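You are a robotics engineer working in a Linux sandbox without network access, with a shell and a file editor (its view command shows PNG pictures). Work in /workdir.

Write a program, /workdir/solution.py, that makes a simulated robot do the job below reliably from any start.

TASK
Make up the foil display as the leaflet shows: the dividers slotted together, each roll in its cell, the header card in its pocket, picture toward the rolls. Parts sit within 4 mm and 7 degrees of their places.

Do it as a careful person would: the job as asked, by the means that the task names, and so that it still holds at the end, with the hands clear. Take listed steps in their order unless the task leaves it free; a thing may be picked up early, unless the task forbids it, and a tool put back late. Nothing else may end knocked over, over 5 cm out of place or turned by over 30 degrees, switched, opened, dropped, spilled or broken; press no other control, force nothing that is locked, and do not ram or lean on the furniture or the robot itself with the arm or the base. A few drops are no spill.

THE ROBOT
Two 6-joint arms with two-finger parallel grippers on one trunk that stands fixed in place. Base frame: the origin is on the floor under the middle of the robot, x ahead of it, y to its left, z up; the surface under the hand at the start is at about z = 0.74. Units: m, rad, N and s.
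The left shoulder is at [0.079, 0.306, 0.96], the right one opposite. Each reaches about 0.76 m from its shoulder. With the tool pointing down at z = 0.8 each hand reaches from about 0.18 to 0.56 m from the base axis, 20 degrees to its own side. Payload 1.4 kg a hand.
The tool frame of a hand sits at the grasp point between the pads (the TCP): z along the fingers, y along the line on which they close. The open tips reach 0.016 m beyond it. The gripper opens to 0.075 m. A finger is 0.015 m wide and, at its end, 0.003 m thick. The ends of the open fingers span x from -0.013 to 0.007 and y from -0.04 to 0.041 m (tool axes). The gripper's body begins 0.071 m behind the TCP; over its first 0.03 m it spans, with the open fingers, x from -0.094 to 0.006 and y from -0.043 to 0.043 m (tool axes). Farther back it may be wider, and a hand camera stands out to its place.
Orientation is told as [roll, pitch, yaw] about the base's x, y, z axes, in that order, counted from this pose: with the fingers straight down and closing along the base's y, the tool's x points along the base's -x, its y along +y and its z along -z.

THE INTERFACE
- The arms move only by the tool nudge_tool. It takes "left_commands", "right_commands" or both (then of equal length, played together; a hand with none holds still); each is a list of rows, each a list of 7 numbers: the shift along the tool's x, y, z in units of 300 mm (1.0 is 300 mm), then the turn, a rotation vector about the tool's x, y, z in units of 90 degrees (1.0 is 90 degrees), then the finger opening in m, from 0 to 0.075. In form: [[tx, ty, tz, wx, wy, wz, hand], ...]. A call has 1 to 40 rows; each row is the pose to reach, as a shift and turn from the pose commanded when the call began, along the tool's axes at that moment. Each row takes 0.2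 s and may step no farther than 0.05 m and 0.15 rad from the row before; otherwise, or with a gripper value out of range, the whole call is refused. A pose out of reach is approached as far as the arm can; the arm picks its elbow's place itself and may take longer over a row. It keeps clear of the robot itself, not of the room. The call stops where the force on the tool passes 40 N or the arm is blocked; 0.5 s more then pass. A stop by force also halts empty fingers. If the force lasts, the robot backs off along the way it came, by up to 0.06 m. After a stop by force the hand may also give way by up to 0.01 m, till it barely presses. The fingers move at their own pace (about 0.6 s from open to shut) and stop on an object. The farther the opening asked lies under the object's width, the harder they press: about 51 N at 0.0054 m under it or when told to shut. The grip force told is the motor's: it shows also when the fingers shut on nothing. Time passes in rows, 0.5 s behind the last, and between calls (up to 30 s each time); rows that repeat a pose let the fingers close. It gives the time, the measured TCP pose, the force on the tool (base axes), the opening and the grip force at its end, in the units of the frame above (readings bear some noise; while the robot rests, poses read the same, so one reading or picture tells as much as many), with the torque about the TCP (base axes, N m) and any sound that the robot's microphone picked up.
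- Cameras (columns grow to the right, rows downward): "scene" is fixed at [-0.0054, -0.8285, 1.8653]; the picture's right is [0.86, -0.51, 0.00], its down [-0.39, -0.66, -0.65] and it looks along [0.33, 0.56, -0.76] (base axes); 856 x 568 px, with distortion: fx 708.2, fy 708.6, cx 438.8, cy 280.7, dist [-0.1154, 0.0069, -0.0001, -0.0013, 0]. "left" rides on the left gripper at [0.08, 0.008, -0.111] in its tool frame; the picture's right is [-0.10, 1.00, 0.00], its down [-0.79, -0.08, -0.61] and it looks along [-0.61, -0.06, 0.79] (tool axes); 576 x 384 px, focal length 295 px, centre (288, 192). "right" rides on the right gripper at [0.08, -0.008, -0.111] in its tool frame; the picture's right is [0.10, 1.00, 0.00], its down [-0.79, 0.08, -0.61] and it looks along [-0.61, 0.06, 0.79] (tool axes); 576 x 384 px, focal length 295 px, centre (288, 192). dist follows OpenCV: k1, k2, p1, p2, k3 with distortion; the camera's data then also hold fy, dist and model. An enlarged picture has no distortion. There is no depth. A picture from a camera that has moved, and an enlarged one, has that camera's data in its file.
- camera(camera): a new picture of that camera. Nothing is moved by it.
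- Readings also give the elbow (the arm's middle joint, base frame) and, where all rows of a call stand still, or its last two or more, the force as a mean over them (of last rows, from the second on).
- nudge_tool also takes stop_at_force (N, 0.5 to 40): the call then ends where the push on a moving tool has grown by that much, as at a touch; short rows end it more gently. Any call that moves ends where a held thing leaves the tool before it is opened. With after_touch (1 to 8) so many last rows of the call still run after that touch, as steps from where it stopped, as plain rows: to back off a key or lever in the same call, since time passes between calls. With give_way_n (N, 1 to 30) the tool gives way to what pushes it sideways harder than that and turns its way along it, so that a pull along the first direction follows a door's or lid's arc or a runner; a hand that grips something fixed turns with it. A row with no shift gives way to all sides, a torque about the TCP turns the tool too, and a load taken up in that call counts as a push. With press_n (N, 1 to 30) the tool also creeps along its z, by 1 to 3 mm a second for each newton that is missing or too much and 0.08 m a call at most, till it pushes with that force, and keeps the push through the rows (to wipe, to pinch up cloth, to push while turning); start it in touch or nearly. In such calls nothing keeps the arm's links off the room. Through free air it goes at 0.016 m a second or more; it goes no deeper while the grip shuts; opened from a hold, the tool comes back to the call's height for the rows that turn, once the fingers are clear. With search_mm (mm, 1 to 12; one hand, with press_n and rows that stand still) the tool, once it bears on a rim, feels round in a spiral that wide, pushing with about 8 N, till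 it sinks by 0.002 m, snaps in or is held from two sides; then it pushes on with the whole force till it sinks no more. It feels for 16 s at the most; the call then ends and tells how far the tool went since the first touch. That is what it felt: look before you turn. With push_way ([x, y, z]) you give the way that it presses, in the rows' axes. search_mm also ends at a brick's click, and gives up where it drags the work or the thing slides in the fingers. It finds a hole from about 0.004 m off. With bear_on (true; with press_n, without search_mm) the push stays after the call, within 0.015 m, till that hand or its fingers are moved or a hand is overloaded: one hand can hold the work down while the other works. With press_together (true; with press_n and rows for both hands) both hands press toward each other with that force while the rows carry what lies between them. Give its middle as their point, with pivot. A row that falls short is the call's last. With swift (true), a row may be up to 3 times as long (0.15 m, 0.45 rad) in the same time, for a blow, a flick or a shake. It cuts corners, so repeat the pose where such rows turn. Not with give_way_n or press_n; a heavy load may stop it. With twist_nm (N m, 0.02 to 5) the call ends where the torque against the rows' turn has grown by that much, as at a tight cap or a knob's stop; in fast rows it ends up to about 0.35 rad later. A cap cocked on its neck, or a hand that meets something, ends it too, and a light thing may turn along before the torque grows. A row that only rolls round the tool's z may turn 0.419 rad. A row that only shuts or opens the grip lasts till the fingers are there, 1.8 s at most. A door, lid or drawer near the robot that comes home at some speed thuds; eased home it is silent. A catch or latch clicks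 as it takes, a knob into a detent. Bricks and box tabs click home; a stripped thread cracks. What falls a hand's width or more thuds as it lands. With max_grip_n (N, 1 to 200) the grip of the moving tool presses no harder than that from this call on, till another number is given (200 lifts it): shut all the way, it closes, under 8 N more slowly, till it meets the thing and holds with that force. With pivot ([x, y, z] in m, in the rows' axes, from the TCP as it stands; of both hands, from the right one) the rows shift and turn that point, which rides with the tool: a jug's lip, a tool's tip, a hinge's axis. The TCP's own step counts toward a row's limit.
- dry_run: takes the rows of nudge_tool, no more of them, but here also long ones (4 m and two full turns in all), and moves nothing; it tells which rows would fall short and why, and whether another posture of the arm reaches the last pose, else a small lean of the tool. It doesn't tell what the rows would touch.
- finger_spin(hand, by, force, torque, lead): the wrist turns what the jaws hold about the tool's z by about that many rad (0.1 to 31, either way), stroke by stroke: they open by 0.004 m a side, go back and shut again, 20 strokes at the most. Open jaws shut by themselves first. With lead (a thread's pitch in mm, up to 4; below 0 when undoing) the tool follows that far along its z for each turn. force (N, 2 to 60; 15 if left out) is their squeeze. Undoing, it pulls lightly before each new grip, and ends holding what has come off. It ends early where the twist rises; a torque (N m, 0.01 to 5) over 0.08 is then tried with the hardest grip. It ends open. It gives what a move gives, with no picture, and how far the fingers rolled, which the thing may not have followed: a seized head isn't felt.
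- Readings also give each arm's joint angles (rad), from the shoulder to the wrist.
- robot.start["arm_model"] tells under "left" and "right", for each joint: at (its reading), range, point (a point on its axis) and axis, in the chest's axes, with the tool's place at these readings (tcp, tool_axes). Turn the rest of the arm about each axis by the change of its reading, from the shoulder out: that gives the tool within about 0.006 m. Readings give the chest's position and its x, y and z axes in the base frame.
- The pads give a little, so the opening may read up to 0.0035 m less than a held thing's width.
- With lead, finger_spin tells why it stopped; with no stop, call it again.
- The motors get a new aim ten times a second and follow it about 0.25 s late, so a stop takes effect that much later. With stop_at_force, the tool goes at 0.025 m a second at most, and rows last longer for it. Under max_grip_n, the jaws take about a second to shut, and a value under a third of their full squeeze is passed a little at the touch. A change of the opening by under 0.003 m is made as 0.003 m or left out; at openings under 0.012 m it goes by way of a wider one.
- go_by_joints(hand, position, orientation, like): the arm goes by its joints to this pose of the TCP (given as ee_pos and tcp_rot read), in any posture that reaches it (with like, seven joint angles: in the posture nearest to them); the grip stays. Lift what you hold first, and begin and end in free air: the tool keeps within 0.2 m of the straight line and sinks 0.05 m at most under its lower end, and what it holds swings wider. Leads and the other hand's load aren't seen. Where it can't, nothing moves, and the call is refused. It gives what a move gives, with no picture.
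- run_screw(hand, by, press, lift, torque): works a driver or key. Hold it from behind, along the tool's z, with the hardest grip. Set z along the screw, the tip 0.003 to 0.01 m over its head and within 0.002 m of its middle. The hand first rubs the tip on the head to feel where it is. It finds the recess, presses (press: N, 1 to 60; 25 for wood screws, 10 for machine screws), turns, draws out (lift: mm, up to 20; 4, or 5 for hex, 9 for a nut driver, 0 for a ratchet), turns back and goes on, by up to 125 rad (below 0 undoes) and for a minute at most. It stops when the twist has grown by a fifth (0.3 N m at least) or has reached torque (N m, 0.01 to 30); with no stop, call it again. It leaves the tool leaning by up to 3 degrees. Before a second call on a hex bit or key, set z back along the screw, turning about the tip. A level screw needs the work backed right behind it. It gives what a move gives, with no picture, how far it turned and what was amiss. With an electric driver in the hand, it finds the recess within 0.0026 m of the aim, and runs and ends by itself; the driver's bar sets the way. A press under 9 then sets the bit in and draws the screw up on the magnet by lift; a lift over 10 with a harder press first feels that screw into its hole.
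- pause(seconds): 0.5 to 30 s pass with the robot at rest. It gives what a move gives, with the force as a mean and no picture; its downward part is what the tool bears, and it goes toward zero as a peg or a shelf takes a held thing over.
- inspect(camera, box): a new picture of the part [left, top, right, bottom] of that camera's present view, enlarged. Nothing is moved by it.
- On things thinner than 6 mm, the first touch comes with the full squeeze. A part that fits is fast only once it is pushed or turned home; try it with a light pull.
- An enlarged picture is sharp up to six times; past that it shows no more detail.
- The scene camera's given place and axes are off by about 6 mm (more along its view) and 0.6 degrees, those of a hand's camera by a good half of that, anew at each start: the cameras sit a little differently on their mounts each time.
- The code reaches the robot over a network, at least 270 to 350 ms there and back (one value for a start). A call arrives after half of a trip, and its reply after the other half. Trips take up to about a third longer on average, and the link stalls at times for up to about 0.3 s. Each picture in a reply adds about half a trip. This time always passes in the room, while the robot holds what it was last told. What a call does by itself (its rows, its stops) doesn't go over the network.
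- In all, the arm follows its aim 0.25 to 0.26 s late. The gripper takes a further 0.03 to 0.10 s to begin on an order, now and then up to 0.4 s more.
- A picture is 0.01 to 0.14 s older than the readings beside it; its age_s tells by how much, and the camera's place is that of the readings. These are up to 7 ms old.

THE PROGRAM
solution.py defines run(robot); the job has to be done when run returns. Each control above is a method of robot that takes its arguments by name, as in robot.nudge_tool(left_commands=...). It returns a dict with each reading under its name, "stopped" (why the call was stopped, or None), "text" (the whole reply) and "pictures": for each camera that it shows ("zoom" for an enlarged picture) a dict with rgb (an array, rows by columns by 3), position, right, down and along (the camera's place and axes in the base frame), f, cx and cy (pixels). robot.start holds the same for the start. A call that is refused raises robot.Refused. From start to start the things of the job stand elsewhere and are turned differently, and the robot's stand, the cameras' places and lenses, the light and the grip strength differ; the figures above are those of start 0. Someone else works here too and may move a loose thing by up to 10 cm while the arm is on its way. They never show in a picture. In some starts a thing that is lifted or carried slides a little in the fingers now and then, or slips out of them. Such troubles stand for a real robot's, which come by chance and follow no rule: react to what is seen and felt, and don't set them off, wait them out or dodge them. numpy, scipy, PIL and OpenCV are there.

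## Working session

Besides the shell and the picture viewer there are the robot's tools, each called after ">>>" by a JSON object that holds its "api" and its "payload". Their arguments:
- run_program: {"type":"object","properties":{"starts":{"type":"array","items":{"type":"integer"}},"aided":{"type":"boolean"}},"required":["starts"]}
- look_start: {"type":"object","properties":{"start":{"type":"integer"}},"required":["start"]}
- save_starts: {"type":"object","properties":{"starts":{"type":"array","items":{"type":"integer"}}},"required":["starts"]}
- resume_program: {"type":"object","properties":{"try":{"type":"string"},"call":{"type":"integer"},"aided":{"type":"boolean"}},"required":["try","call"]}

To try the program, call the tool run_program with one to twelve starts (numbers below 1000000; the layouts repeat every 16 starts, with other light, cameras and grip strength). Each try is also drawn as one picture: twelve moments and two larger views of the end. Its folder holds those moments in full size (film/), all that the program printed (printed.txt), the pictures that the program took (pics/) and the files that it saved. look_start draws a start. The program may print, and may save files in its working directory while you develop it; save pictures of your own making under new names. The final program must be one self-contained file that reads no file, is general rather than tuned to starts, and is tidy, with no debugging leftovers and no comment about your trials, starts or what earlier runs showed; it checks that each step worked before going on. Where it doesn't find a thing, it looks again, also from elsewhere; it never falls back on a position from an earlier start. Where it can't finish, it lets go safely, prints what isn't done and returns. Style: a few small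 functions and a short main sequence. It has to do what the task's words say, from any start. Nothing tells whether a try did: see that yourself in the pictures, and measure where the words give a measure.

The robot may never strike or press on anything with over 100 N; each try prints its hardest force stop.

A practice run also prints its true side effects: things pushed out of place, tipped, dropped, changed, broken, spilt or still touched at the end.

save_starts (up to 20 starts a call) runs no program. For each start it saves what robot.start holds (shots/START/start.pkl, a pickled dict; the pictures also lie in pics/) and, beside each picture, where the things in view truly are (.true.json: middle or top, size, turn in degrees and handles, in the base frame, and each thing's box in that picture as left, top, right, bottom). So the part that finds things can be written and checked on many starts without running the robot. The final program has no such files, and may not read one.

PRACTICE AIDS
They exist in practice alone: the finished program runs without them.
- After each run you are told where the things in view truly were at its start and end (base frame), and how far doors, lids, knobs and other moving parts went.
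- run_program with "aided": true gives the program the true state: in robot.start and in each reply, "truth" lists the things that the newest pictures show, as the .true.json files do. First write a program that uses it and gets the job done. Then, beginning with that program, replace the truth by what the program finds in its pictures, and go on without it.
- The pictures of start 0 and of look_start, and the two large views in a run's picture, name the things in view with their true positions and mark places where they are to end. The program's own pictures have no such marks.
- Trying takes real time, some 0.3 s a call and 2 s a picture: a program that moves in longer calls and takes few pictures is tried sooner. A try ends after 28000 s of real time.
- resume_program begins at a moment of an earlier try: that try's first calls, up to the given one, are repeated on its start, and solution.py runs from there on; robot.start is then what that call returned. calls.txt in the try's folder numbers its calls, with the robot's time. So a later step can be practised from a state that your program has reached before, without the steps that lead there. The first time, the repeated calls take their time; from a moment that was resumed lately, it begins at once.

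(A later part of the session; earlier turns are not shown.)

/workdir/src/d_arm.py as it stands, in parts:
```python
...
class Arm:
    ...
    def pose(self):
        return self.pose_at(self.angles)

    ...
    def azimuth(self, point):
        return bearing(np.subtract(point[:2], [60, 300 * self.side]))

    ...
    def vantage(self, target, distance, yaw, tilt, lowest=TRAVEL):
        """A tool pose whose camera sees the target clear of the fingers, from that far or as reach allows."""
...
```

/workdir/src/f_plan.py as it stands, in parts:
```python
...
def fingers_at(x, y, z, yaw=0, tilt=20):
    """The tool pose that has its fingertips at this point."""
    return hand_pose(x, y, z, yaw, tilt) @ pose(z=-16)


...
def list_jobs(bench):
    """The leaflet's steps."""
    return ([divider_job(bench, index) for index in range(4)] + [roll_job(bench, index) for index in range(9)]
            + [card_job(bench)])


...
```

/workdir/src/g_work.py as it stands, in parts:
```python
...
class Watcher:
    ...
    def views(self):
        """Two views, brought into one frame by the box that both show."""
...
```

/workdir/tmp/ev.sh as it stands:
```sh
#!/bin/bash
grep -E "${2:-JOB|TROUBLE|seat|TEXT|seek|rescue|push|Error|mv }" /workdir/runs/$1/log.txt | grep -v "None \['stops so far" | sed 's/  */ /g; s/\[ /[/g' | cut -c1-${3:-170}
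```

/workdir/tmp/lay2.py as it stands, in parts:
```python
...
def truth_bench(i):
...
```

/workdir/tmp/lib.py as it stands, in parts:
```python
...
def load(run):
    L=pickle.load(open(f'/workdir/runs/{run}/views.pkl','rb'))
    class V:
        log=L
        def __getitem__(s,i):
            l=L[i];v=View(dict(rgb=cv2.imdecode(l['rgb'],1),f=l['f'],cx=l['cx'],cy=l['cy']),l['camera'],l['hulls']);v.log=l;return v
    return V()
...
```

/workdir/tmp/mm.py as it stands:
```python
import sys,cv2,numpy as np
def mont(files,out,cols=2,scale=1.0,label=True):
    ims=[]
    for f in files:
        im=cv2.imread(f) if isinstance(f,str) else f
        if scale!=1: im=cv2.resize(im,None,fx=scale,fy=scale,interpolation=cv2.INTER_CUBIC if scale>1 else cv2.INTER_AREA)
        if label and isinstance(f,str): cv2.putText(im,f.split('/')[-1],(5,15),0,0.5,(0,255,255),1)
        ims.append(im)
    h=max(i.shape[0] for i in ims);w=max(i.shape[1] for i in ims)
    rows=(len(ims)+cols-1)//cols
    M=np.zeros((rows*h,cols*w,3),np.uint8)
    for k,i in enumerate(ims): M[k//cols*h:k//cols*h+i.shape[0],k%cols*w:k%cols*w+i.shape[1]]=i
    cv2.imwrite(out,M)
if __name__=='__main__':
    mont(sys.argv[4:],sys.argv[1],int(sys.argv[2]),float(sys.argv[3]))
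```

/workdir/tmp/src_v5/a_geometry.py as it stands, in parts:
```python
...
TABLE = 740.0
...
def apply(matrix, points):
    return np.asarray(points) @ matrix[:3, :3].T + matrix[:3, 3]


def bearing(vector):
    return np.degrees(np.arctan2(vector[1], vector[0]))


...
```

>>> {"api": "run_program", "payload": {"starts": [30,31,33,38,42], "aided": true}}

```text
start 30: the program ran to its end; ended at 1234 s after 568 calls; force stops 0; side effects: none; picture: runs/043_start30/film.png
truly, at the start (base frame, m): display box middle [0.578, 0.012, 0.762], turned -117.0 degrees; slotted divider middle [0.418, 0.285, 0.766], turned -119.0 degrees; slotted divider middle [0.458, 0.263, 0.766], turned -119.0 degrees; slotted divider middle [0.497, 0.241, 0.766], turned -119.0 degrees; slotted divider middle [0.536, 0.22, 0.766], turned -119.0 degrees; header card middle [0.574, 0.199, 0.821], turned -119.0 degrees; gold foil roll middle [0.532, -0.343, 0.772], turned -117.0 degrees; silver foil roll middle [0.367, -0.155, 0.772], turned -114.0 degrees; orange foil roll middle [0.705, -0.119, 0.772], turned -86.0 degrees; red foil roll middle [0.365, -0.244, 0.772], turned -95.0 degrees; pink foil roll middle [0.645, -0.141, 0.772], turned -74.0 degrees; purple foil roll middle [0.609, -0.244, 0.772], turned -91.0 degrees; blue foil roll middle [0.47, -0.252, 0.772], turned -62.0 degrees; green foil roll middle [0.672, -0.286, 0.772], turned -96.0 degrees; black foil roll middle [0.518, -0.175, 0.772], turned -105.0 degrees; slotted rest middle [0.497, 0.241, 0.749], turned -119.0 degrees
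truly, at the end (base frame, m): display box middle [0.57, 0.013, 0.762], turned -121.0 degrees; slotted divider middle [0.584, 0.005, 0.764], turned 59.0 degrees; slotted divider middle [0.547, 0.027, 0.764], turned 59.0 degrees; slotted divider middle [0.554, -0.003, 0.764], turned -31.0 degrees; slotted divider middle [0.577, 0.034, 0.764], turned -32.0 degrees; header card middle [0.563, 0.209, 0.821], turned -99.0 degrees; gold foil roll middle [0.625, 0.029, 0.776], turned -91.0 degrees; silver foil roll middle [0.602, -0.005, 0.776], turned -123.0 degrees; orange foil roll middle [0.581, -0.044, 0.776], turned -90.0 degrees; red foil roll middle [0.59, 0.051, 0.776], turned -92.0 degrees; pink foil roll middle [0.565, 0.015, 0.776], turned -62.0 degrees; purple foil roll middle [0.542, -0.02, 0.776], turned -82.0 degrees; blue foil roll middle [0.326, -0.306, 0.772], turned -121.0 degrees; green foil roll middle [0.672, -0.286, 0.772], turned -96.0 degrees; black foil roll middle [0.518, -0.175, 0.772], turned -105.0 degrees; slotted rest middle [0.47, 0.225, 0.749], turned -99.0 degrees
Trying again: the fingers do not get round the pink roll.
Trying again: the left camera cannot get to see the place.
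Trying again: the left camera cannot get to see the place.
Trying again: the left camera cannot get to see the place.
Trying again: the left camera cannot get to see the place.
Trying again: the left camera cannot get to see the place.
Trying again: the left camera cannot get to see the place.
Stopped: the blue roll could not be put in.
Not put in: blue roll, green roll, black roll, header card.

start 31: the program ran to its end; ended at 1347 s after 577 calls; force stops 0; side effects: none; picture: runs/043_start31/film.png
truly, at the start (base frame, m): display box middle [0.444, -0.084, 0.762], turned -110.0 degrees; slotted divider middle [0.394, 0.256, 0.766], turned -109.0 degrees; slotted divider middle [0.437, 0.241, 0.766], turned -109.0 degrees; slotted divider middle [0.479, 0.227, 0.766], turned -109.0 degrees; slotted divider middle [0.522, 0.212, 0.766], turned -109.0 degrees; header card middle [0.562, 0.198, 0.821], turned -109.0 degrees; gold foil roll middle [0.451, -0.378, 0.772], turned -80.0 degrees; silver foil roll middle [0.303, -0.12, 0.772], turned -80.0 degrees; orange foil roll middle [0.576, -0.266, 0.772], turned -78.0 degrees; red foil roll middle [0.304, -0.239, 0.772], turned -71.0 degrees; pink foil roll middle [0.586, -0.185, 0.772], turned -85.0 degrees; purple foil roll middle [0.452, -0.317, 0.772], turned -91.0 degrees; blue foil roll middle [0.371, -0.31, 0.772], turned -98.0 degrees; green foil roll middle [0.636, -0.377, 0.772], turned -64.0 degrees; black foil roll middle [0.46, -0.256, 0.772], turned -65.0 degrees; small letter t block middle [0.37, 0.49, 0.752], turned -98.0 degrees
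truly, at the end (base frame, m): display box middle [0.421, -0.087, 0.762], turned -100.0 degrees; slotted divider middle [0.438, -0.089, 0.764], turned -100.0 degrees; slotted divider middle [0.396, -0.082, 0.764], turned -101.0 degrees; slotted divider middle [0.413, -0.106, 0.764], turned -9.0 degrees; slotted divider middle [0.42, -0.064, 0.764], turned -8.0 degrees; header card middle [0.483, -0.098, 0.819], turned -100.0 degrees; gold foil roll middle [0.466, -0.05, 0.776], turned 18.0 degrees; silver foil roll middle [0.461, -0.089, 0.776], turned -83.0 degrees; orange foil roll middle [0.452, -0.135, 0.776], turned -45.0 degrees; red foil roll middle [0.425, -0.044, 0.776], turned -78.0 degrees; pink foil roll middle [0.418, -0.085, 0.776], turned -66.0 degrees; purple foil roll middle [0.41, -0.127, 0.776], turned -51.0 degrees; blue foil roll middle [0.384, -0.037, 0.776], turned -60.0 degrees; green foil roll middle [0.373, -0.08, 0.776], turned -24.0 degrees; black foil roll middle [0.367, -0.12, 0.776], turned -37.0 degrees; small letter t block middle [0.37, 0.49, 0.752], turned -98.0 degrees
The display is made up.

start 33: the program ran to its end; ended at 1509 s after 670 calls; force stops 0; side effects: none; picture: runs/043_start33/film.png
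truly, at the start (base frame, m): display box middle [0.526, -0.031, 0.762], turned -114.0 degrees; slotted divider middle [0.435, 0.19, 0.766], turned -54.0 degrees; slotted divider middle [0.471, 0.217, 0.766], turned -54.0 degrees; slotted divider middle [0.508, 0.243, 0.766], turned -54.0 degrees; slotted divider middle [0.544, 0.269, 0.766], turned -54.0 degrees; header card middle [0.579, 0.294, 0.821], turned -54.0 degrees; gold foil roll middle [0.506, -0.324, 0.772], turned -88.0 degrees; silver foil roll middle [0.365, -0.143, 0.772], turned -69.0 degrees; orange foil roll middle [0.584, -0.217, 0.772], turned -105.0 degrees; red foil roll middle [0.309, -0.217, 0.772], turned -106.0 degrees; pink foil roll middle [0.534, -0.158, 0.772], turned -95.0 degrees; purple foil roll middle [0.518, -0.239, 0.772], turned -127.0 degrees; blue foil roll middle [0.433, -0.252, 0.772], turned -114.0 degrees; green foil roll middle [0.611, -0.342, 0.772], turned -98.0 degrees; black foil roll middle [0.463, -0.163, 0.772], turned -95.0 degrees; slotted rest middle [0.508, 0.243, 0.749], turned -54.0 degrees
truly, at the end (base frame, m): display box middle [0.516, -0.053, 0.762], turned -113.0 degrees; slotted divider middle [0.531, -0.058, 0.764], turned -113.0 degrees; slotted divider middle [0.492, -0.042, 0.764], turned -113.0 degrees; slotted divider middle [0.503, -0.07, 0.764], turned -23.0 degrees; slotted divider middle [0.52, -0.03, 0.764], turned -23.0 degrees; header card middle [0.575, -0.077, 0.819], turned -113.0 degrees; gold foil roll middle [0.566, -0.026, 0.776], turned -55.0 degrees; silver foil roll middle [0.55, -0.064, 0.776], turned -80.0 degrees; orange foil roll middle [0.532, -0.106, 0.776], turned -94.0 degrees; red foil roll middle [0.526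, -0.011, 0.776], turned -121.0 degrees; pink foil roll middle [0.509, -0.051, 0.776], turned -81.0 degrees; purple foil roll middle [0.492, -0.09, 0.776], turned 173.0 degrees; blue foil roll middle [0.488, 0.007, 0.776], turned -101.0 degrees; green foil roll middle [0.472, -0.03, 0.776], turned -67.0 degrees; black foil roll middle [0.454, -0.073, 0.776], turned -96.0 degrees; small letter t block middle [0.37, 0.54, 0.752], turned -98.0 degrees
Trying again: something slipped from the right hand.
Not done: the left hand is held up.
The display is made up.

start 38: the program ran to its end; ended at 1397 s after 626 calls; force stops 0; side effects: none; picture: runs/043_start38/film.png
truly, at the start (base frame, m): display box middle [0.436, 0.02, 0.762], turned -124.0 degrees; slotted divider middle [0.391, 0.29, 0.766], turned -93.0 degrees; slotted divider middle [0.436, 0.287, 0.766], turned -93.0 degrees; slotted divider middle [0.481, 0.285, 0.766], turned -93.0 degrees; slotted divider middle [0.526, 0.282, 0.766], turned -93.0 degrees; header card middle [0.568, 0.28, 0.821], turned -93.0 degrees; gold foil roll middle [0.455, -0.321, 0.772], turned -66.0 degrees; silver foil roll middle [0.292, -0.115, 0.772], turned -105.0 degrees; orange foil roll middle [0.55, -0.245, 0.772], turned -89.0 degrees; red foil roll middle [0.302, -0.19, 0.772], turned -59.0 degrees; pink foil roll middle [0.571, -0.179, 0.772], turned -100.0 degrees; purple foil roll middle [0.385, -0.136, 0.772], turned -68.0 degrees; blue foil roll middle [0.35, -0.255, 0.772], turned -79.0 degrees; green foil roll middle [0.567, -0.316, 0.772], turned -102.0 degrees; black foil roll middle [0.481, -0.184, 0.772], turned -116.0 degrees; slotted rest middle [0.481, 0.285, 0.749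], turned -93.0 degrees
truly, at the end (base frame, m): display box middle [0.406, 0.031, 0.762], turned -106.0 degrees; slotted divider middle [0.423, 0.027, 0.764], turned -106.0 degrees; slotted divider middle [0.382, 0.039, 0.764], turned -107.0 degrees; slotted divider middle [0.397, 0.013, 0.764], turned -16.0 degrees; slotted divider middle [0.408, 0.054, 0.764], turned -16.0 degrees; header card middle [0.468, 0.012, 0.819], turned -107.0 degrees; gold foil roll middle [0.455, 0.063, 0.776], turned -30.0 degrees; silver foil roll middle [0.442, 0.02, 0.776], turned -121.0 degrees; orange foil roll middle [0.431, -0.021, 0.776], turned -64.0 degrees; red foil roll middle [0.413, 0.075, 0.776], turned -75.0 degrees; pink foil roll middle [0.403, 0.032, 0.776], turned -84.0 degrees; purple foil roll middle [0.393, -0.006, 0.776], turned -67.0 degrees; blue foil roll middle [0.374, 0.086, 0.776], turned -59.0 degrees; green foil roll middle [0.362, 0.044, 0.776], turned -71.0 degrees; black foil roll middle [0.349, 0.003, 0.776], turned -102.0 degrees; slotted rest middle [0.472, 0.282, 0.749], turned -94.0 degrees
Trying again: the red roll is not to be seen.
The display is made up.

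start 42: the program ran to its end; ended at 1746 s after 696 calls; force stops 0; side effects: none; picture: runs/043_start42/film.png
truly, at the start (base frame, m): display box middle [0.528, -0.066, 0.762], turned -111.0 degrees; slotted divider middle [0.44, 0.171, 0.766], turned -68.0 degrees; slotted divider middle [0.482, 0.188, 0.766], turned -68.0 degrees; slotted divider middle [0.523, 0.205, 0.766], turned -68.0 degrees; slotted divider middle [0.565, 0.222, 0.766], turned -68.0 degrees; header card middle [0.604, 0.238, 0.821], turned -68.0 degrees; gold foil roll middle [0.471, -0.374, 0.772], turned -63.0 degrees; silver foil roll middle [0.296, -0.11, 0.772], turned -81.0 degrees; orange foil roll middle [0.59, -0.272, 0.772], turned -84.0 degrees; red foil roll middle [0.351, -0.363, 0.772], turned -92.0 degrees; pink foil roll middle [0.54, -0.196, 0.772], turned -93.0 degrees; purple foil roll middle [0.534, -0.265, 0.772], turned -97.0 degrees; blue foil roll middle [0.357, -0.199, 0.772], turned -98.0 degrees; green foil roll middle [0.435, -0.287, 0.772], turned -74.0 degrees; black foil roll middle [0.461, -0.195, 0.772], turned -98.0 degrees; slotted rest middle [0.523, 0.205, 0.749], turned -68.0 degrees
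truly, at the end (base frame, m): display box middle [0.494, -0.079, 0.762], turned -95.0 degrees; slotted divider middle [0.511, -0.081, 0.764], turned -94.0 degrees; slotted divider middle [0.469, -0.076, 0.764], turned -95.0 degrees; slotted divider middle [0.488, -0.1, 0.764], turned -7.0 degrees; slotted divider middle [0.492, -0.057, 0.764], turned -6.0 degrees; header card middle [0.559, -0.088, 0.823], turned -95.0 degrees; gold foil roll middle [0.535, -0.038, 0.776], turned -11.0 degrees; silver foil roll middle [0.531, -0.082, 0.776], turned -97.0 degrees; orange foil roll middle [0.53, -0.126, 0.776], turned -45.0 degrees; red foil roll middle [0.494, -0.036, 0.776], turned -39.0 degrees; pink foil roll middle [0.488, -0.078, 0.776], turned -50.0 degrees; purple foil roll middle [0.488, -0.122, 0.776], turned -57.0 degrees; blue foil roll middle [0.451, -0.032, 0.776], turned -92.0 degrees; green foil roll middle [0.448, -0.073, 0.776], turned -34.0 degrees; black foil roll middle [0.444, -0.114, 0.776], turned -66.0 degrees; small letter t block middle [0.37, 0.49, 0.752], turned -98.0 degrees
Trying again: the blue roll is not where it was.
Trying again: the header card does not go in.
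The display is made up.
```

```bash
cd /workdir; tmp/ev.sh 043_start42 'JOB|TROUBLE|STUCK|TEXT|push|lead header|seat head|mv |grasped head' 150 | tail -52
```

```text
[163] JOB divider 4
[193] JOB gold roll
[222] JOB silver roll
[254] JOB orange roll
[282] STUCK [3.1 2.1 9.8]
[308] JOB red roll
[346] JOB pink roll
[378] JOB purple roll
[400] STUCK [3.1 2.4 9.3]
[420] JOB blue roll
[423] TROUBLE the blue roll is not where it was
[467] JOB green roll
[489] STUCK [2.5 0.7 9.7]
[506] JOB black roll
[541] JOB header card
[547] grasped header card w 2.3 [-1.4 -0. -1.1 0.1 -0.4 0.2]
[557] lead header card 55 [-3.4 -2.7 -5.1 0.6 0.8 -0.7] grip [-2. -3.3 -0.7 0.6 0.3 -0.4] F -0.8
[561] lead header card 55 [0.6 1.7 3.3 0.8 0.2 0.3] grip [-3.1 -1.9 -0.6 0.9 0.4 -0.2] F 0.7
[565] lead header card 47 [-1.9 2.1 -2. -0.2 0. 0.4] grip [-3. -2.6 -0.4 0.7 0.5 -0.3] F 0.0
[569] lead header card 47 [0.3 -1.1 1.3 -0.1 0. 0.1] grip [-2.5 -2.8 -0. 0.8 0.6 -0.4] F -0.2
[573] lead header card 30 [1. -5.1 11.4 -0.9 -0.8 -1.2] grip [-3.5 -0.8 2.7 0.5 0.4 -1.6] F 3.8
[573] STUCK [1. 6.4 12.2]
[578] lead header card 55 [-6.5 -3.1 -7.3 -0.2 1.1 1.5] grip [-3.7 -2.9 -0.4 0.6 0.1 -0.1] F -0.4
[582] lead header card 55 [-2.6 0.3 -3. 0.3 0.8 1.1] grip [-4.2 -1.8 -1.5 0.8 0.3 0.1] F -0.1
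[586] lead header card 47 [-0.9 3.4 2.5 -0.1 -0. 0.1] grip [-3.6 -2.8 -0.7 0.6 0.3 -0.1] F -0.2
[590] lead header card 47 [-0.9 0.5 -1.6 0.2 0.5 -0.2] grip [-4.1 -2.2 -0.2 0.9 0.7 -0.1] F -0.3
[594] lead header card 30 [2.2 -1.5 3.7 -0.2 -0.8 -0.1] grip [-4.6 -1. -0.5 0.6 0.5 0. ] F 0.9
[598] lead header card 30 [3.8 -0.4 2.1 -0.3 -0.9 -0.1] grip [-3.8 -1.2 0.3 0.4 0.3 0. ] F -1.1
[602] lead header card 20 [-2.3 -0.9 -6.2 0.1 1.1 -0.1] grip [-3.9 -2.1 -1. 0.5 0.4 -0.1] F -0.3
[602] STUCK [2.3 1. 7.4]
[607] lead header card 55 [-5.2 -3.7 -4.7 -0.6 1.2 0. ] grip [-3.8 -3.1 -1.2 0.5 0.3 -0.1] F 1.3
[611] lead header card 55 [-1.4 1.2 -0.6 0.1 0.1 0. ] grip [-4.1 -2.9 -0.5 0.6 0.2 0. ] F -0.3
[615] lead header card 47 [-1.4 2.2 0.1 0.4 0.1 -0.4] grip [-3.5 -3.2 -0.5 0.6 0.3 -0.1] F 0.0
[619] lead header card 47 [1.4 2.5 4.4 0.4 -0.3 -0.1] grip [-3.6 -2.8 0. 0.6 0.3 -0.1] F -1.2
[623] lead header card 47 [-0. -0. -0.2 0.1 0.1 -0. ] grip [-3.7 -3.1 0.2 0.7 0.3 -0.1] F 0.2
[627] lead header card 30 [1.4 -1. -0.4 -0.2 0. 0.2] grip [-4.6 -0.9 0.2 0.8 0.5 0. ] F 0.6
[631] lead header card 20 [-2.5 -0.3 -5.2 0.2 1.1 0.2] grip [-4. -1.6 -1.5 0.7 0.7 -0. ] F -0.4
[631] STUCK [2.5 0.5 6.4]
[632] TROUBLE the header card does not go in
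[635] TEXT None ['right hand out of reach, approached as far as the arm can: row 4 (row 4: joint 4 at its end (1 is at the shoulder); short by 0.009 m
[635] mv r 6 to [494.6 -213.6 989.7] miss [0.1 -1. -18. ] dj [0.1 -2.5 8.3 -6.7 0.4 0.5] span 497 F [-1.7 0. -1.7] w 74.9 j [2.6 43.9 43.9 94.4 50.8 -
[647] lead header card 55 [-0.3 -2.1 -2.3 -0.6 0.2 -0.6] grip [-1.2 -0.3 -2. 0.3 0.2 -0.5] F 0.1
[651] lead header card 47 [-0.6 -0.5 -2.5 -0.6 0.2 -1.1] grip [-1.8 0.2 -3.2 0.4 0.4 -0.6] F 0.4
[655] lead header card 30 [2.2 -1.9 2. -0. -0.6 0.2] grip [-0.9 0.2 -2.5 0.4 0.2 -0.7] F 0.5
[659] lead header card 20 [-1.2 -1.1 -3.6 -0. 0.9 0.1] grip [-0.5 0.1 -2.3 0.3 0.2 -0.7] F 0.0
[663] lead header card 20 [-1.4 -0.1 -0.3 0. 0.3 0.1] grip [-1.6 1. -2.1 0.6 0.6 -0.6] F -0.5
[667] lead header card -1 [-0.4 -0.2 2. -0.1 -0. 0.1] grip [-0.4 0.7 -2.7 0.3 0.4 -0.6] F 0.0
[672] seat header card 0.85 [0.3 -0.2 -0.1 0.2 -0.1 -0.1]
[675] push rest [53.6 2.1 1.8 -0.5 -0.4 1. ]
[684] push rest [6.3 3.8 2.2 -0.5 -0.3 1.5]
[686] push box [35. -102.3 0.7 0.2 -0. -51.4]
[695] push box [30.8 15.1 0.5 0. -0. -16.2]
```

```bash
cd /workdir; tmp/ev.sh 043_start33 'TROUBLE|STUCK|TEXT|push|lead header|seat head|mv |grasped head' 220 | tail -32; echo; tmp/ev.sh 043_start30 'TROUBLE|STUCK|TEXT|push|mv |grasped' 200 | head -50
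```

```text
[152] STUCK [0.5 4. 10.3]
[165] STUCK [0.3 3.3 10. ]
[272] STUCK [4.8 1.9 9.9]
[407] TEXT stopped in row 14 (right hand): the held thing left the tool; the commanded pose is now the measured one ['stopped in row 14 (right hand): the held thing left the tool; the commanded pose is now the measured o
[407] TROUBLE something slipped from the right hand
[463] TEXT None ["left hand out of reach, approached as far as the arm can: row 4 (row 4: the arm would meet the robot's body; short by 0.005 m and 0.0 rad)"]
[465] TEXT None ["left hand out of reach, approached as far as the arm can: row 4 (row 4: the arm would meet the robot's body; short by 0.004 m and 0.0 rad)"]
[465] mv l 10 to [309.3 -99.5 862.3] miss [1.2 -0.1 -46.5] dj [0.1 4.7 2.5 -7.2 0.5 -0.1] span 460 F [-0.5 -0.4 -1.3] w 54.2 j [76.4 54.2 66.7 62.4 127. -78.7]
[595] mv l 16 to [574.2 300.3 950.1] miss [6. -3.4 10.4] dj [0.5 3.2 -8.3 4.2 0.6 0.5] span 504 F [-4.4 -1.2 -1.1] w 53.9 j [-2.8 50.9 37.4 74.2 68.7 -54.6]
[600] grasped header card w 2.3 [-1.7 -1.5 -2.3 0.2 -0.7 -0.1]
[610] lead header card 55 [-12.1 -4. -7. 0.2 1.2 -0.6] grip [-11.9 -2.7 -3.9 0.3 0.9 -0.6] F -0.7
[614] lead header card 55 [-2.7 2. -1.6 0.1 0.4 0.5] grip [-13.2 -2.6 -3.7 0.2 0.9 -0.4] F -0.2
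[618] lead header card 55 [-1.1 1.2 -0.9 0.3 -0. 0.3] grip [-13.6 -1.6 -4.4 0.4 0.9 -0.4] F 0.9
[622] lead header card 47 [1.3 0.9 3. -0. -0.2 -0.3] grip [-13.1 -1.8 -3.7 0.2 0.8 -0.3] F 0.6
[626] lead header card 47 [-0.6 -1.5 -2.5 -0.2 0.1 -0.1] grip [-13.2 -1.5 -4.1 0.3 1. -0.4] F -0.5
[630] lead header card 30 [2.9 -1.5 1.9 -0.5 -0.4 0. ] grip [-14.5 -0. -4. 0.2 0.9 -0.1] F 0.1
[634] lead header card 20 [-0.8 -0. -0.6 0.2 0.5 0.3] grip [-13.1 -1.1 -3.9 0.1 0.8 -0.3] F 0.1
[638] lead header card -1 [0.1 -0.7 1.7 -0.2 -0.3 0.5] grip [-11.9 -1.3 -3.1 0. 0.6 -0.3] F 0.7
[643] seat header card 0.95 [0.2 0.2 -0.1 -0. -0.2 0.1]
[646] push rest [-1.2 1.1 2.3 -0.3 0. 1.2]
[648] push box [61.8 -80.9 0.9 0.1 0. -45.9]
[657] push box [54.7 18.6 1.3 0.1 0.1 -19. ]
[665] mv l 14 to [404.6 32.3 1036.4] miss [10.3 -10.5 7.1] dj [0.4 1.6 -4.3 -0.7 0.8 0.2] span 503 F [1.6 -0.6 0.5] w 74.8 j [38.8 37.8 39.2 84.4 89.4 2. ]
[666] mv l 4 to [404.6 32.3 1036.4] miss [10.3 -10.5 7.1] dj [0.4 1.6 -4.3 -0.7 0.8 0.2] span 503 F [0.9 -1.1 0.4] w 74.8 j [38.8 37.8 39.2 84.4 89.4 2. ]
[667] mv l 4 to [404.6 32.3 1036.4] miss [10.3 -10.4 7. ] dj [0.4 1.6 -4.1 -0.8 0.8 0.2] span 503 F [1.5 -0.7 0.3] w 74.8 j [38.8 37.8 39.2 84.4 89.4 2. ]
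[668] mv l 4 to [404.6 32.3 1036.4] miss [10.3 -10.4 7. ] dj [0.4 1.6 -4.1 -0.8 0.8 0.2] span 503 F [0.2 -0.6 -0.4] w 74.8 j [38.8 37.8 39.2 84.4 89.4 2. ]
[669] mv l 4 to [404.6 32.3 1036.4] miss [10.3 -10.3 6.9] dj [0.3 1.5 -4. -0.8 0.8 0.2] span 503 F [1.6 -0.3 -0.4] w 74.8 j [38.8 37.8 39.2 84.4 89.4 2. ]

[58] grasped divider 1 w 2.0 [0.3 0. 0.7 0.2 -0.1 0.1]
[60] mv l 3 to [363. 309.8 778.3] miss [14.3 -5.7 -0. ] dj [0. 0.3 -0.2 -3. -1.3 1.9] span 267 F [2.6 -0.8 -1.3] w 2.0 j [1.3 19.1 131.3 17.8 108.3 63. ]
[71] grasped box w 3.6 [1.8 -0.8 2.6 0.1 0.2 0.1]
[84] grasped divider 1 w 2.0 [-0.2 -0.7 1.1 0. -0.1 -0.1]
[117] grasped divider 2 w 2.0 [-0.8 -0.5 1. 0.3 -0.4 -0.2]
[165] grasped divider 3 w 2.0 [1.8 0.3 0.9 0.3 0.1 0.1]
[198] grasped divider 4 w 2.0 [1.5 0.5 -0.1 -2.5 -0.4 1.3]
[230] grasped gold roll w 35.6 [1.2 0.2 0.6 0.2 -0. 0.2]
[262] grasped silver roll w 35.3 [0.7 0.5 0.2 0. -0.3 0. ]
[303] grasped orange roll w 35.3 [3.3 0.1 0.9 -0.1 -0.2 -0. ]
[319] STUCK [10.6 1.6 9.9]
[348] grasped red roll w 35.0 [-1.5 0.6 0.5 0.1 -0.3 -0. ]
[381] TROUBLE the fingers do not get round the pink roll
[414] grasped pink roll w 35.3 [-6.5 0.4 -3. 0.1 -1.1 0.3]
[446] grasped purple roll w 35.6 [0.7 0.7 1.6 -0.2 0.2 -0.1]
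[478] grasped blue roll w 35.6 [-0.5 1.1 1.3 0.1 -0. -0.3]
[483] TROUBLE the left camera cannot get to see the place
[493] TROUBLE the left camera cannot get to see the place
[502] TROUBLE the left camera cannot get to see the place
[511] TROUBLE the left camera cannot get to see the place
[520] TROUBLE the left camera cannot get to see the place
[529] TROUBLE the left camera cannot get to see the place
[536] push rest [33.2 -3.9 5.7 -0. 0.6 -0.1]
[538] push box [197.9 -80.7 0.7 0.1 0.3 -22.5]
[547] push box [189.2 69.5 2.7 0.8 0.1 -0.1]
[557] push box [192.8 -3.6 3.1 0. -0.3 -0.9]
[567] push box [9.1 2.6 1.1 0.3 -0.2 3.8]
```

```bash
cd /workdir/tmp; python3 tb.py 043_start42 card box | tail -12; python3 tb.py 043_start30 rest box card | tail -32; cat tb.py
```

```text
605 header card [504.  39. 869.] -59.0 5
613 header card [499.  33. 865.] -60.0 3
625 header card [502.  32. 847.] -59.0 3
629 header card [501.  33. 834.] -59.0 2
638 header card [270. 315. 952.] 1.0 9
645 header card [508.  37. 871.] -60.0 4
649 header card [498.  33. 862.] -60.0 4
653 header card [502.  32. 850.] -59.0 3
657 header card [502.  33. 835.] -59.0 2
665 header card [501.  35. 819.] -59.0 1
695 display box [494. -79. 762.] -95.0 0
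695 header card [559. -88. 823.] -95.0 4
3 display box [578.  12. 762.] -117.0 0
3 header card [574. 199. 821.] -119.0 2
3 slotted rest [497. 241. 749.] -119.0 0
65 header card [540. 221. 821.] -118.0 4
65 slotted rest [464. 261. 749.] -118.0 0
78 display box [386. 109. 762.] -93.0 0
547 display box [380.  37. 762.] -117.0 0
547 header card [561. 206. 821.] -95.0 4
547 slotted rest [466. 215. 749.] -95.0 0
557 display box [409.  99. 762.] -116.0 0
557 slotted rest [470. 225. 749.] -99.0 0
567 display box [570.  13. 762.] -121.0 0
from lib import *
L=pickle.load(open(f'/workdir/runs/{sys.argv[1]}/views.pkl','rb'));old={}
for l in L:
    for t in l['truth']:
        if any(k in t['name'] for k in sys.argv[2:]):
            p=np.array(t['centre'])*1e3;k=t['name']
            if k not in old or norm(p-old[k])>8: print(l['call'],k,p.round(),t['yaw'],t['tilt']);old[k]=p
```

```bash
cd /workdir/tmp; python3 - <<'E'
from lib import *
L=pickle.load(open('/workdir/runs/043_start42/views.pkl','rb'))
for l in L[-6:]:
    print(l['call'],[(t['name'][:7],t['centre'],t['yaw'],t['tilt']) for t in l['truth'] if t['name'] in('header card','display box')])
L=pickle.load(open('/workdir/runs/043_start30/views.pkl','rb'))
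for l in L[-7:]:
    print(l['call'],[(t['name'][:9],t['centre'],t['yaw'],t['tilt']) for t in l['truth'] if t['name'] in('header card','display box','slotted rest')])
S=pickle.load(open('/workdir/runs/043_start30/states.pkl','rb'))
for c in range(538,548): s=S[c];print(c,s['arms']['left'][4][:3,3].round(),s['arms']['left'][3],s['things']['box'][1][:2,3].round(),s['things']['rest'][1][:2,3].round())
E
ls ../runs/043_start30/film | head -20
```

```text
670 [('display', [0.445, 0.002, 0.762], -60.0, 0), ('header ', [0.501, 0.034, 0.819], -59.0, 0)]
672 [('display', [0.445, 0.002, 0.762], -60.0, 0), ('header ', [0.501, 0.034, 0.819], -59.0, 0)]
675 [('display', [0.445, 0.002, 0.762], -60.0, 0), ('header ', [0.501, 0.034, 0.819], -59.0, 0)]
684 [('display', [0.445, 0.002, 0.762], -60.0, 0), ('header ', [0.501, 0.034, 0.819], -59.0, 0)]
686 [('display', [0.445, 0.002, 0.762], -60.0, 0), ('header ', [0.501, 0.034, 0.819], -59.0, 0)]
695 [('display', [0.494, -0.079, 0.762], -95.0, 0), ('header ', [0.559, -0.088, 0.823], -95.0, 4)]
516 [('display b', [0.39, 0.109, 0.762], -95.0, 0), ('header ca', [0.541, 0.22, 0.821], -119.0, 4), ('slotted r', [0.466, 0.26, 0.749], -119.0, 0)]
525 [('display b', [0.39, 0.109, 0.762], -95.0, 0), ('header ca', [0.541, 0.22, 0.821], -119.0, 4), ('slotted r', [0.466, 0.26, 0.749], -119.0, 0)]
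536 [('display b', [0.39, 0.109, 0.762], -95.0, 0), ('header ca', [0.541, 0.22, 0.821], -119.0, 4), ('slotted r', [0.466, 0.26, 0.749], -119.0, 0)]
538 [('display b', [0.39, 0.109, 0.762], -95.0, 0), ('header ca', [0.541, 0.22, 0.821], -119.0, 4), ('slotted r', [0.466, 0.26, 0.749], -119.0, 0)]
547 [('display b', [0.38, 0.037, 0.762], -117.0, 0), ('header ca', [0.561, 0.206, 0.821], -95.0, 4), ('slotted r', [0.466, 0.215, 0.749], -95.0, 0)]
557 [('display b', [0.409, 0.099, 0.762], -116.0, 0), ('header ca', [0.563, 0.209, 0.821], -99.0, 4), ('slotted r', [0.47, 0.225, 0.749], -99.0, 0)]
567 [('display b', [0.57, 0.013, 0.762], -121.0, 0), ('header ca', [0.563, 0.209, 0.821], -99.0, 4), ('slotted r', [0.47, 0.225, 0.749], -99.0, 0)]
538 [ 262.  159. 1035.] 75 [386. 109.] [466. 262.]
539 [275. 318. 996.] 75 [386. 109.] [466. 262.]
540 [275. 318. 996.] 50 [386. 109.] [466. 262.]
541 [405. 208. 836.] 50 [386. 109.] [466. 262.]
542 [405. 206. 797.] 50 [386. 109.] [466. 262.]
543 [405. 205. 776.] 50 [386. 109.] [466. 262.]
544 [426.  95. 779.] 50 [386. 109.] [466. 262.]
545 [430. 115. 840.] 75 [379.  29.] [466. 262.]
546 [ 265.   97. 1035.] 75 [379.  29.] [466. 262.]
547 [ 265.   97. 1035.] 75 [376.  37.] [466. 262.]
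00_0s.png
01_43s.png
02_82s.png
03_128s.png
04_189s.png
05_273s.png
06_434s.png
07_604s.png
08_791s.png
09_924s.png
10_1089s.png
11_1234s.png
```

View /workdir/runs/043_start42/film.png

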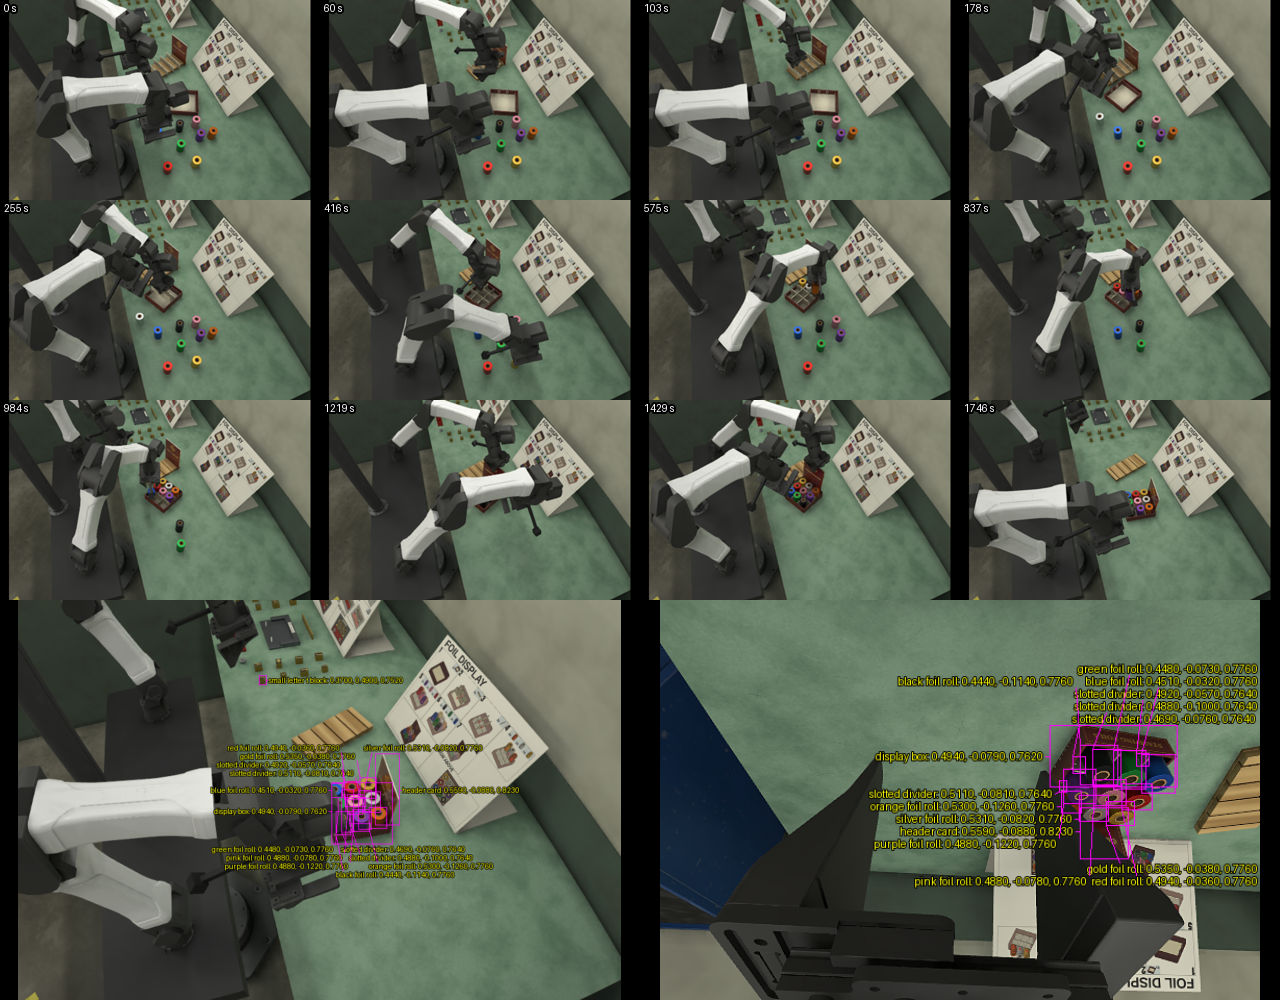

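```bash
cd /workdir/tmp; sed -n '478,484p' ../runs/043_start30/calls.txt | awk '{printf "%s:%s ",$1,$4}'; echo; cat > w1.py <<'E'
from lay2 import *
b=truth_bench(14);J=list_jobs(b)
for bx in((388,109,-4),(358,112,13),(367,55,10),(396,70,-9),(420,42,15)):
  box=pose(*bx[:2],TABLE,bx[2]);j=J[10];a=j.arm.partner
  yaw=bearing((box@j.seat)[:,0])-90*a.side;yaw+=np.clip(a.azimuth(box[:,3])-yaw,-15,15)
  print(bx,'yaw',yaw,'az',a.azimuth(box[:,3]),'wrist',apply(box@j.seat@fingers_at(0,0,37,tilt=25),[-44,0,-166]).round())
  for turn in(0,-15,-30,-45):
    o=''
    for d in(430,470,510,550):
        try:
            v=a.vantage(apply(box,[0,0,30]),d,yaw+turn,28);o+=' | %s y%.0f t%.0f'%(v[:3,3].astype(int),bearing(v[:,2]),np.degrees(np.arccos(-v[2,2])))
        except Trouble: o+=' | fail'
    print('  ',turn,o)
E
python3 w1.py
```

```text
478:nudge_tool 479:nudge_tool 480:nudge_tool 481:dry_run 482:nudge_tool 483:dry_run 484:nudge_tool 
(388, 109, -4) yaw -33.99999999999999 az -30.212973656210565 wrist [316. 130. 965.]
   0  | [ 251  190 1024] y-34 t20 | [ 247  192 1067] y-34 t16 | fail | fail
   -15  | [ 255  248 1000] y-49 t28 | [ 236  270 1027] y-49 t28 | [ 216  292 1054] y-49 t28 | fail
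   -30  | [ 295  277 1000] y-64 t28 | [ 283  304 1027] y-64 t28 | fail | fail
   -45  | [ 342  295 1000] y-79 t28 | [ 315  318 1027] y-73 t28 | fail | fail
(358, 112, 13) yaw -32.246699745424294 az -32.246699745424294 wrist [283. 112. 965.]
   0  | [ 234  179 1035] y-32 t16 | [ 247  303 1027] y-62 t28 | fail | fail
   -15  | [ 244  222 1024] y-47 t20 | [ 240  225 1067] y-47 t16 | fail | fail
   -30  | [ 260  278 1000] y-62 t28 | [ 247  303 1027] y-62 t28 | fail | fail
   -45  | [ 307  297 1000] y-77 t28 | [ 259  310 1027] y-66 t28 | fail | fail
(367, 55, 10) yaw -38.591463420287056 az -38.591463420287056 wrist [292.  58. 965.]
   0  | [ 237  146 1024] y-39 t20 | [ 234  149 1067] y-39 t16 | fail | fail
   -15  | [ 245  204 1000] y-54 t28 | [ 239  213 1042] y-54 t24 | fail | fail
   -30  | [ 288  230 1000] y-69 t28 | [ 278  258 1027] y-69 t28 | [ 244  296 1036] y-65 t32 | fail
   -45  | [ 336  245 1000] y-84 t28 | [ 333  274 1027] y-84 t28 | [ 238  270 1054] y-61 t28 | fail
(396, 70, -9) yaw -38.99999999999999 az -34.39256912722522 wrist [326.  98. 965.]
   0  | [ 253  173 1013] y-39 t24 | [ 247  178 1055] y-39 t20 | [ 279  292 1054] y-64 t28 | fail
   -15  | [ 275  220 1000] y-54 t28 | [ 258  244 1027] y-54 t28 | [ 241  267 1054] y-54 t28 | fail
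   -30  | [ 318  246 1000] y-69 t28 | [ 308  273 1027] y-69 t28 | [278 351 995] y-69 t40 | fail
   -45  | [ 367  260 1000] y-84 t28 | [360 322 993] y-84 t36 | [ 260  280 1054] y-59 t28 | fail
(420, 42, 15) yaw -35.62790729142092 az -35.62790729142092 wrist [345.  39. 965.]
   0  | [ 258  146 1000] y-36 t28 | [ 249  153 1042] y-36 t24 | [ 245  156 1086] y-36 t20 | fail
   -15  | [ 291  185 1000] y-51 t28 | [ 272  207 1027] y-51 t28 | [ 254  230 1054] y-51 t28 | [ 235  252 1081] y-51 t28
   -30  | [ 332  213 1000] y-66 t28 | [ 320  240 1027] y-66 t28 | [ 308  266 1054] y-66 t28 | [ 243  309 1039] y-58 t36
   -45  | [ 380  230 1000] y-81 t28 | [ 375  259 1027] y-81 t28 | [ 342  300 1036] y-75 t32 | [ 243  309 1039] y-58 t36
```

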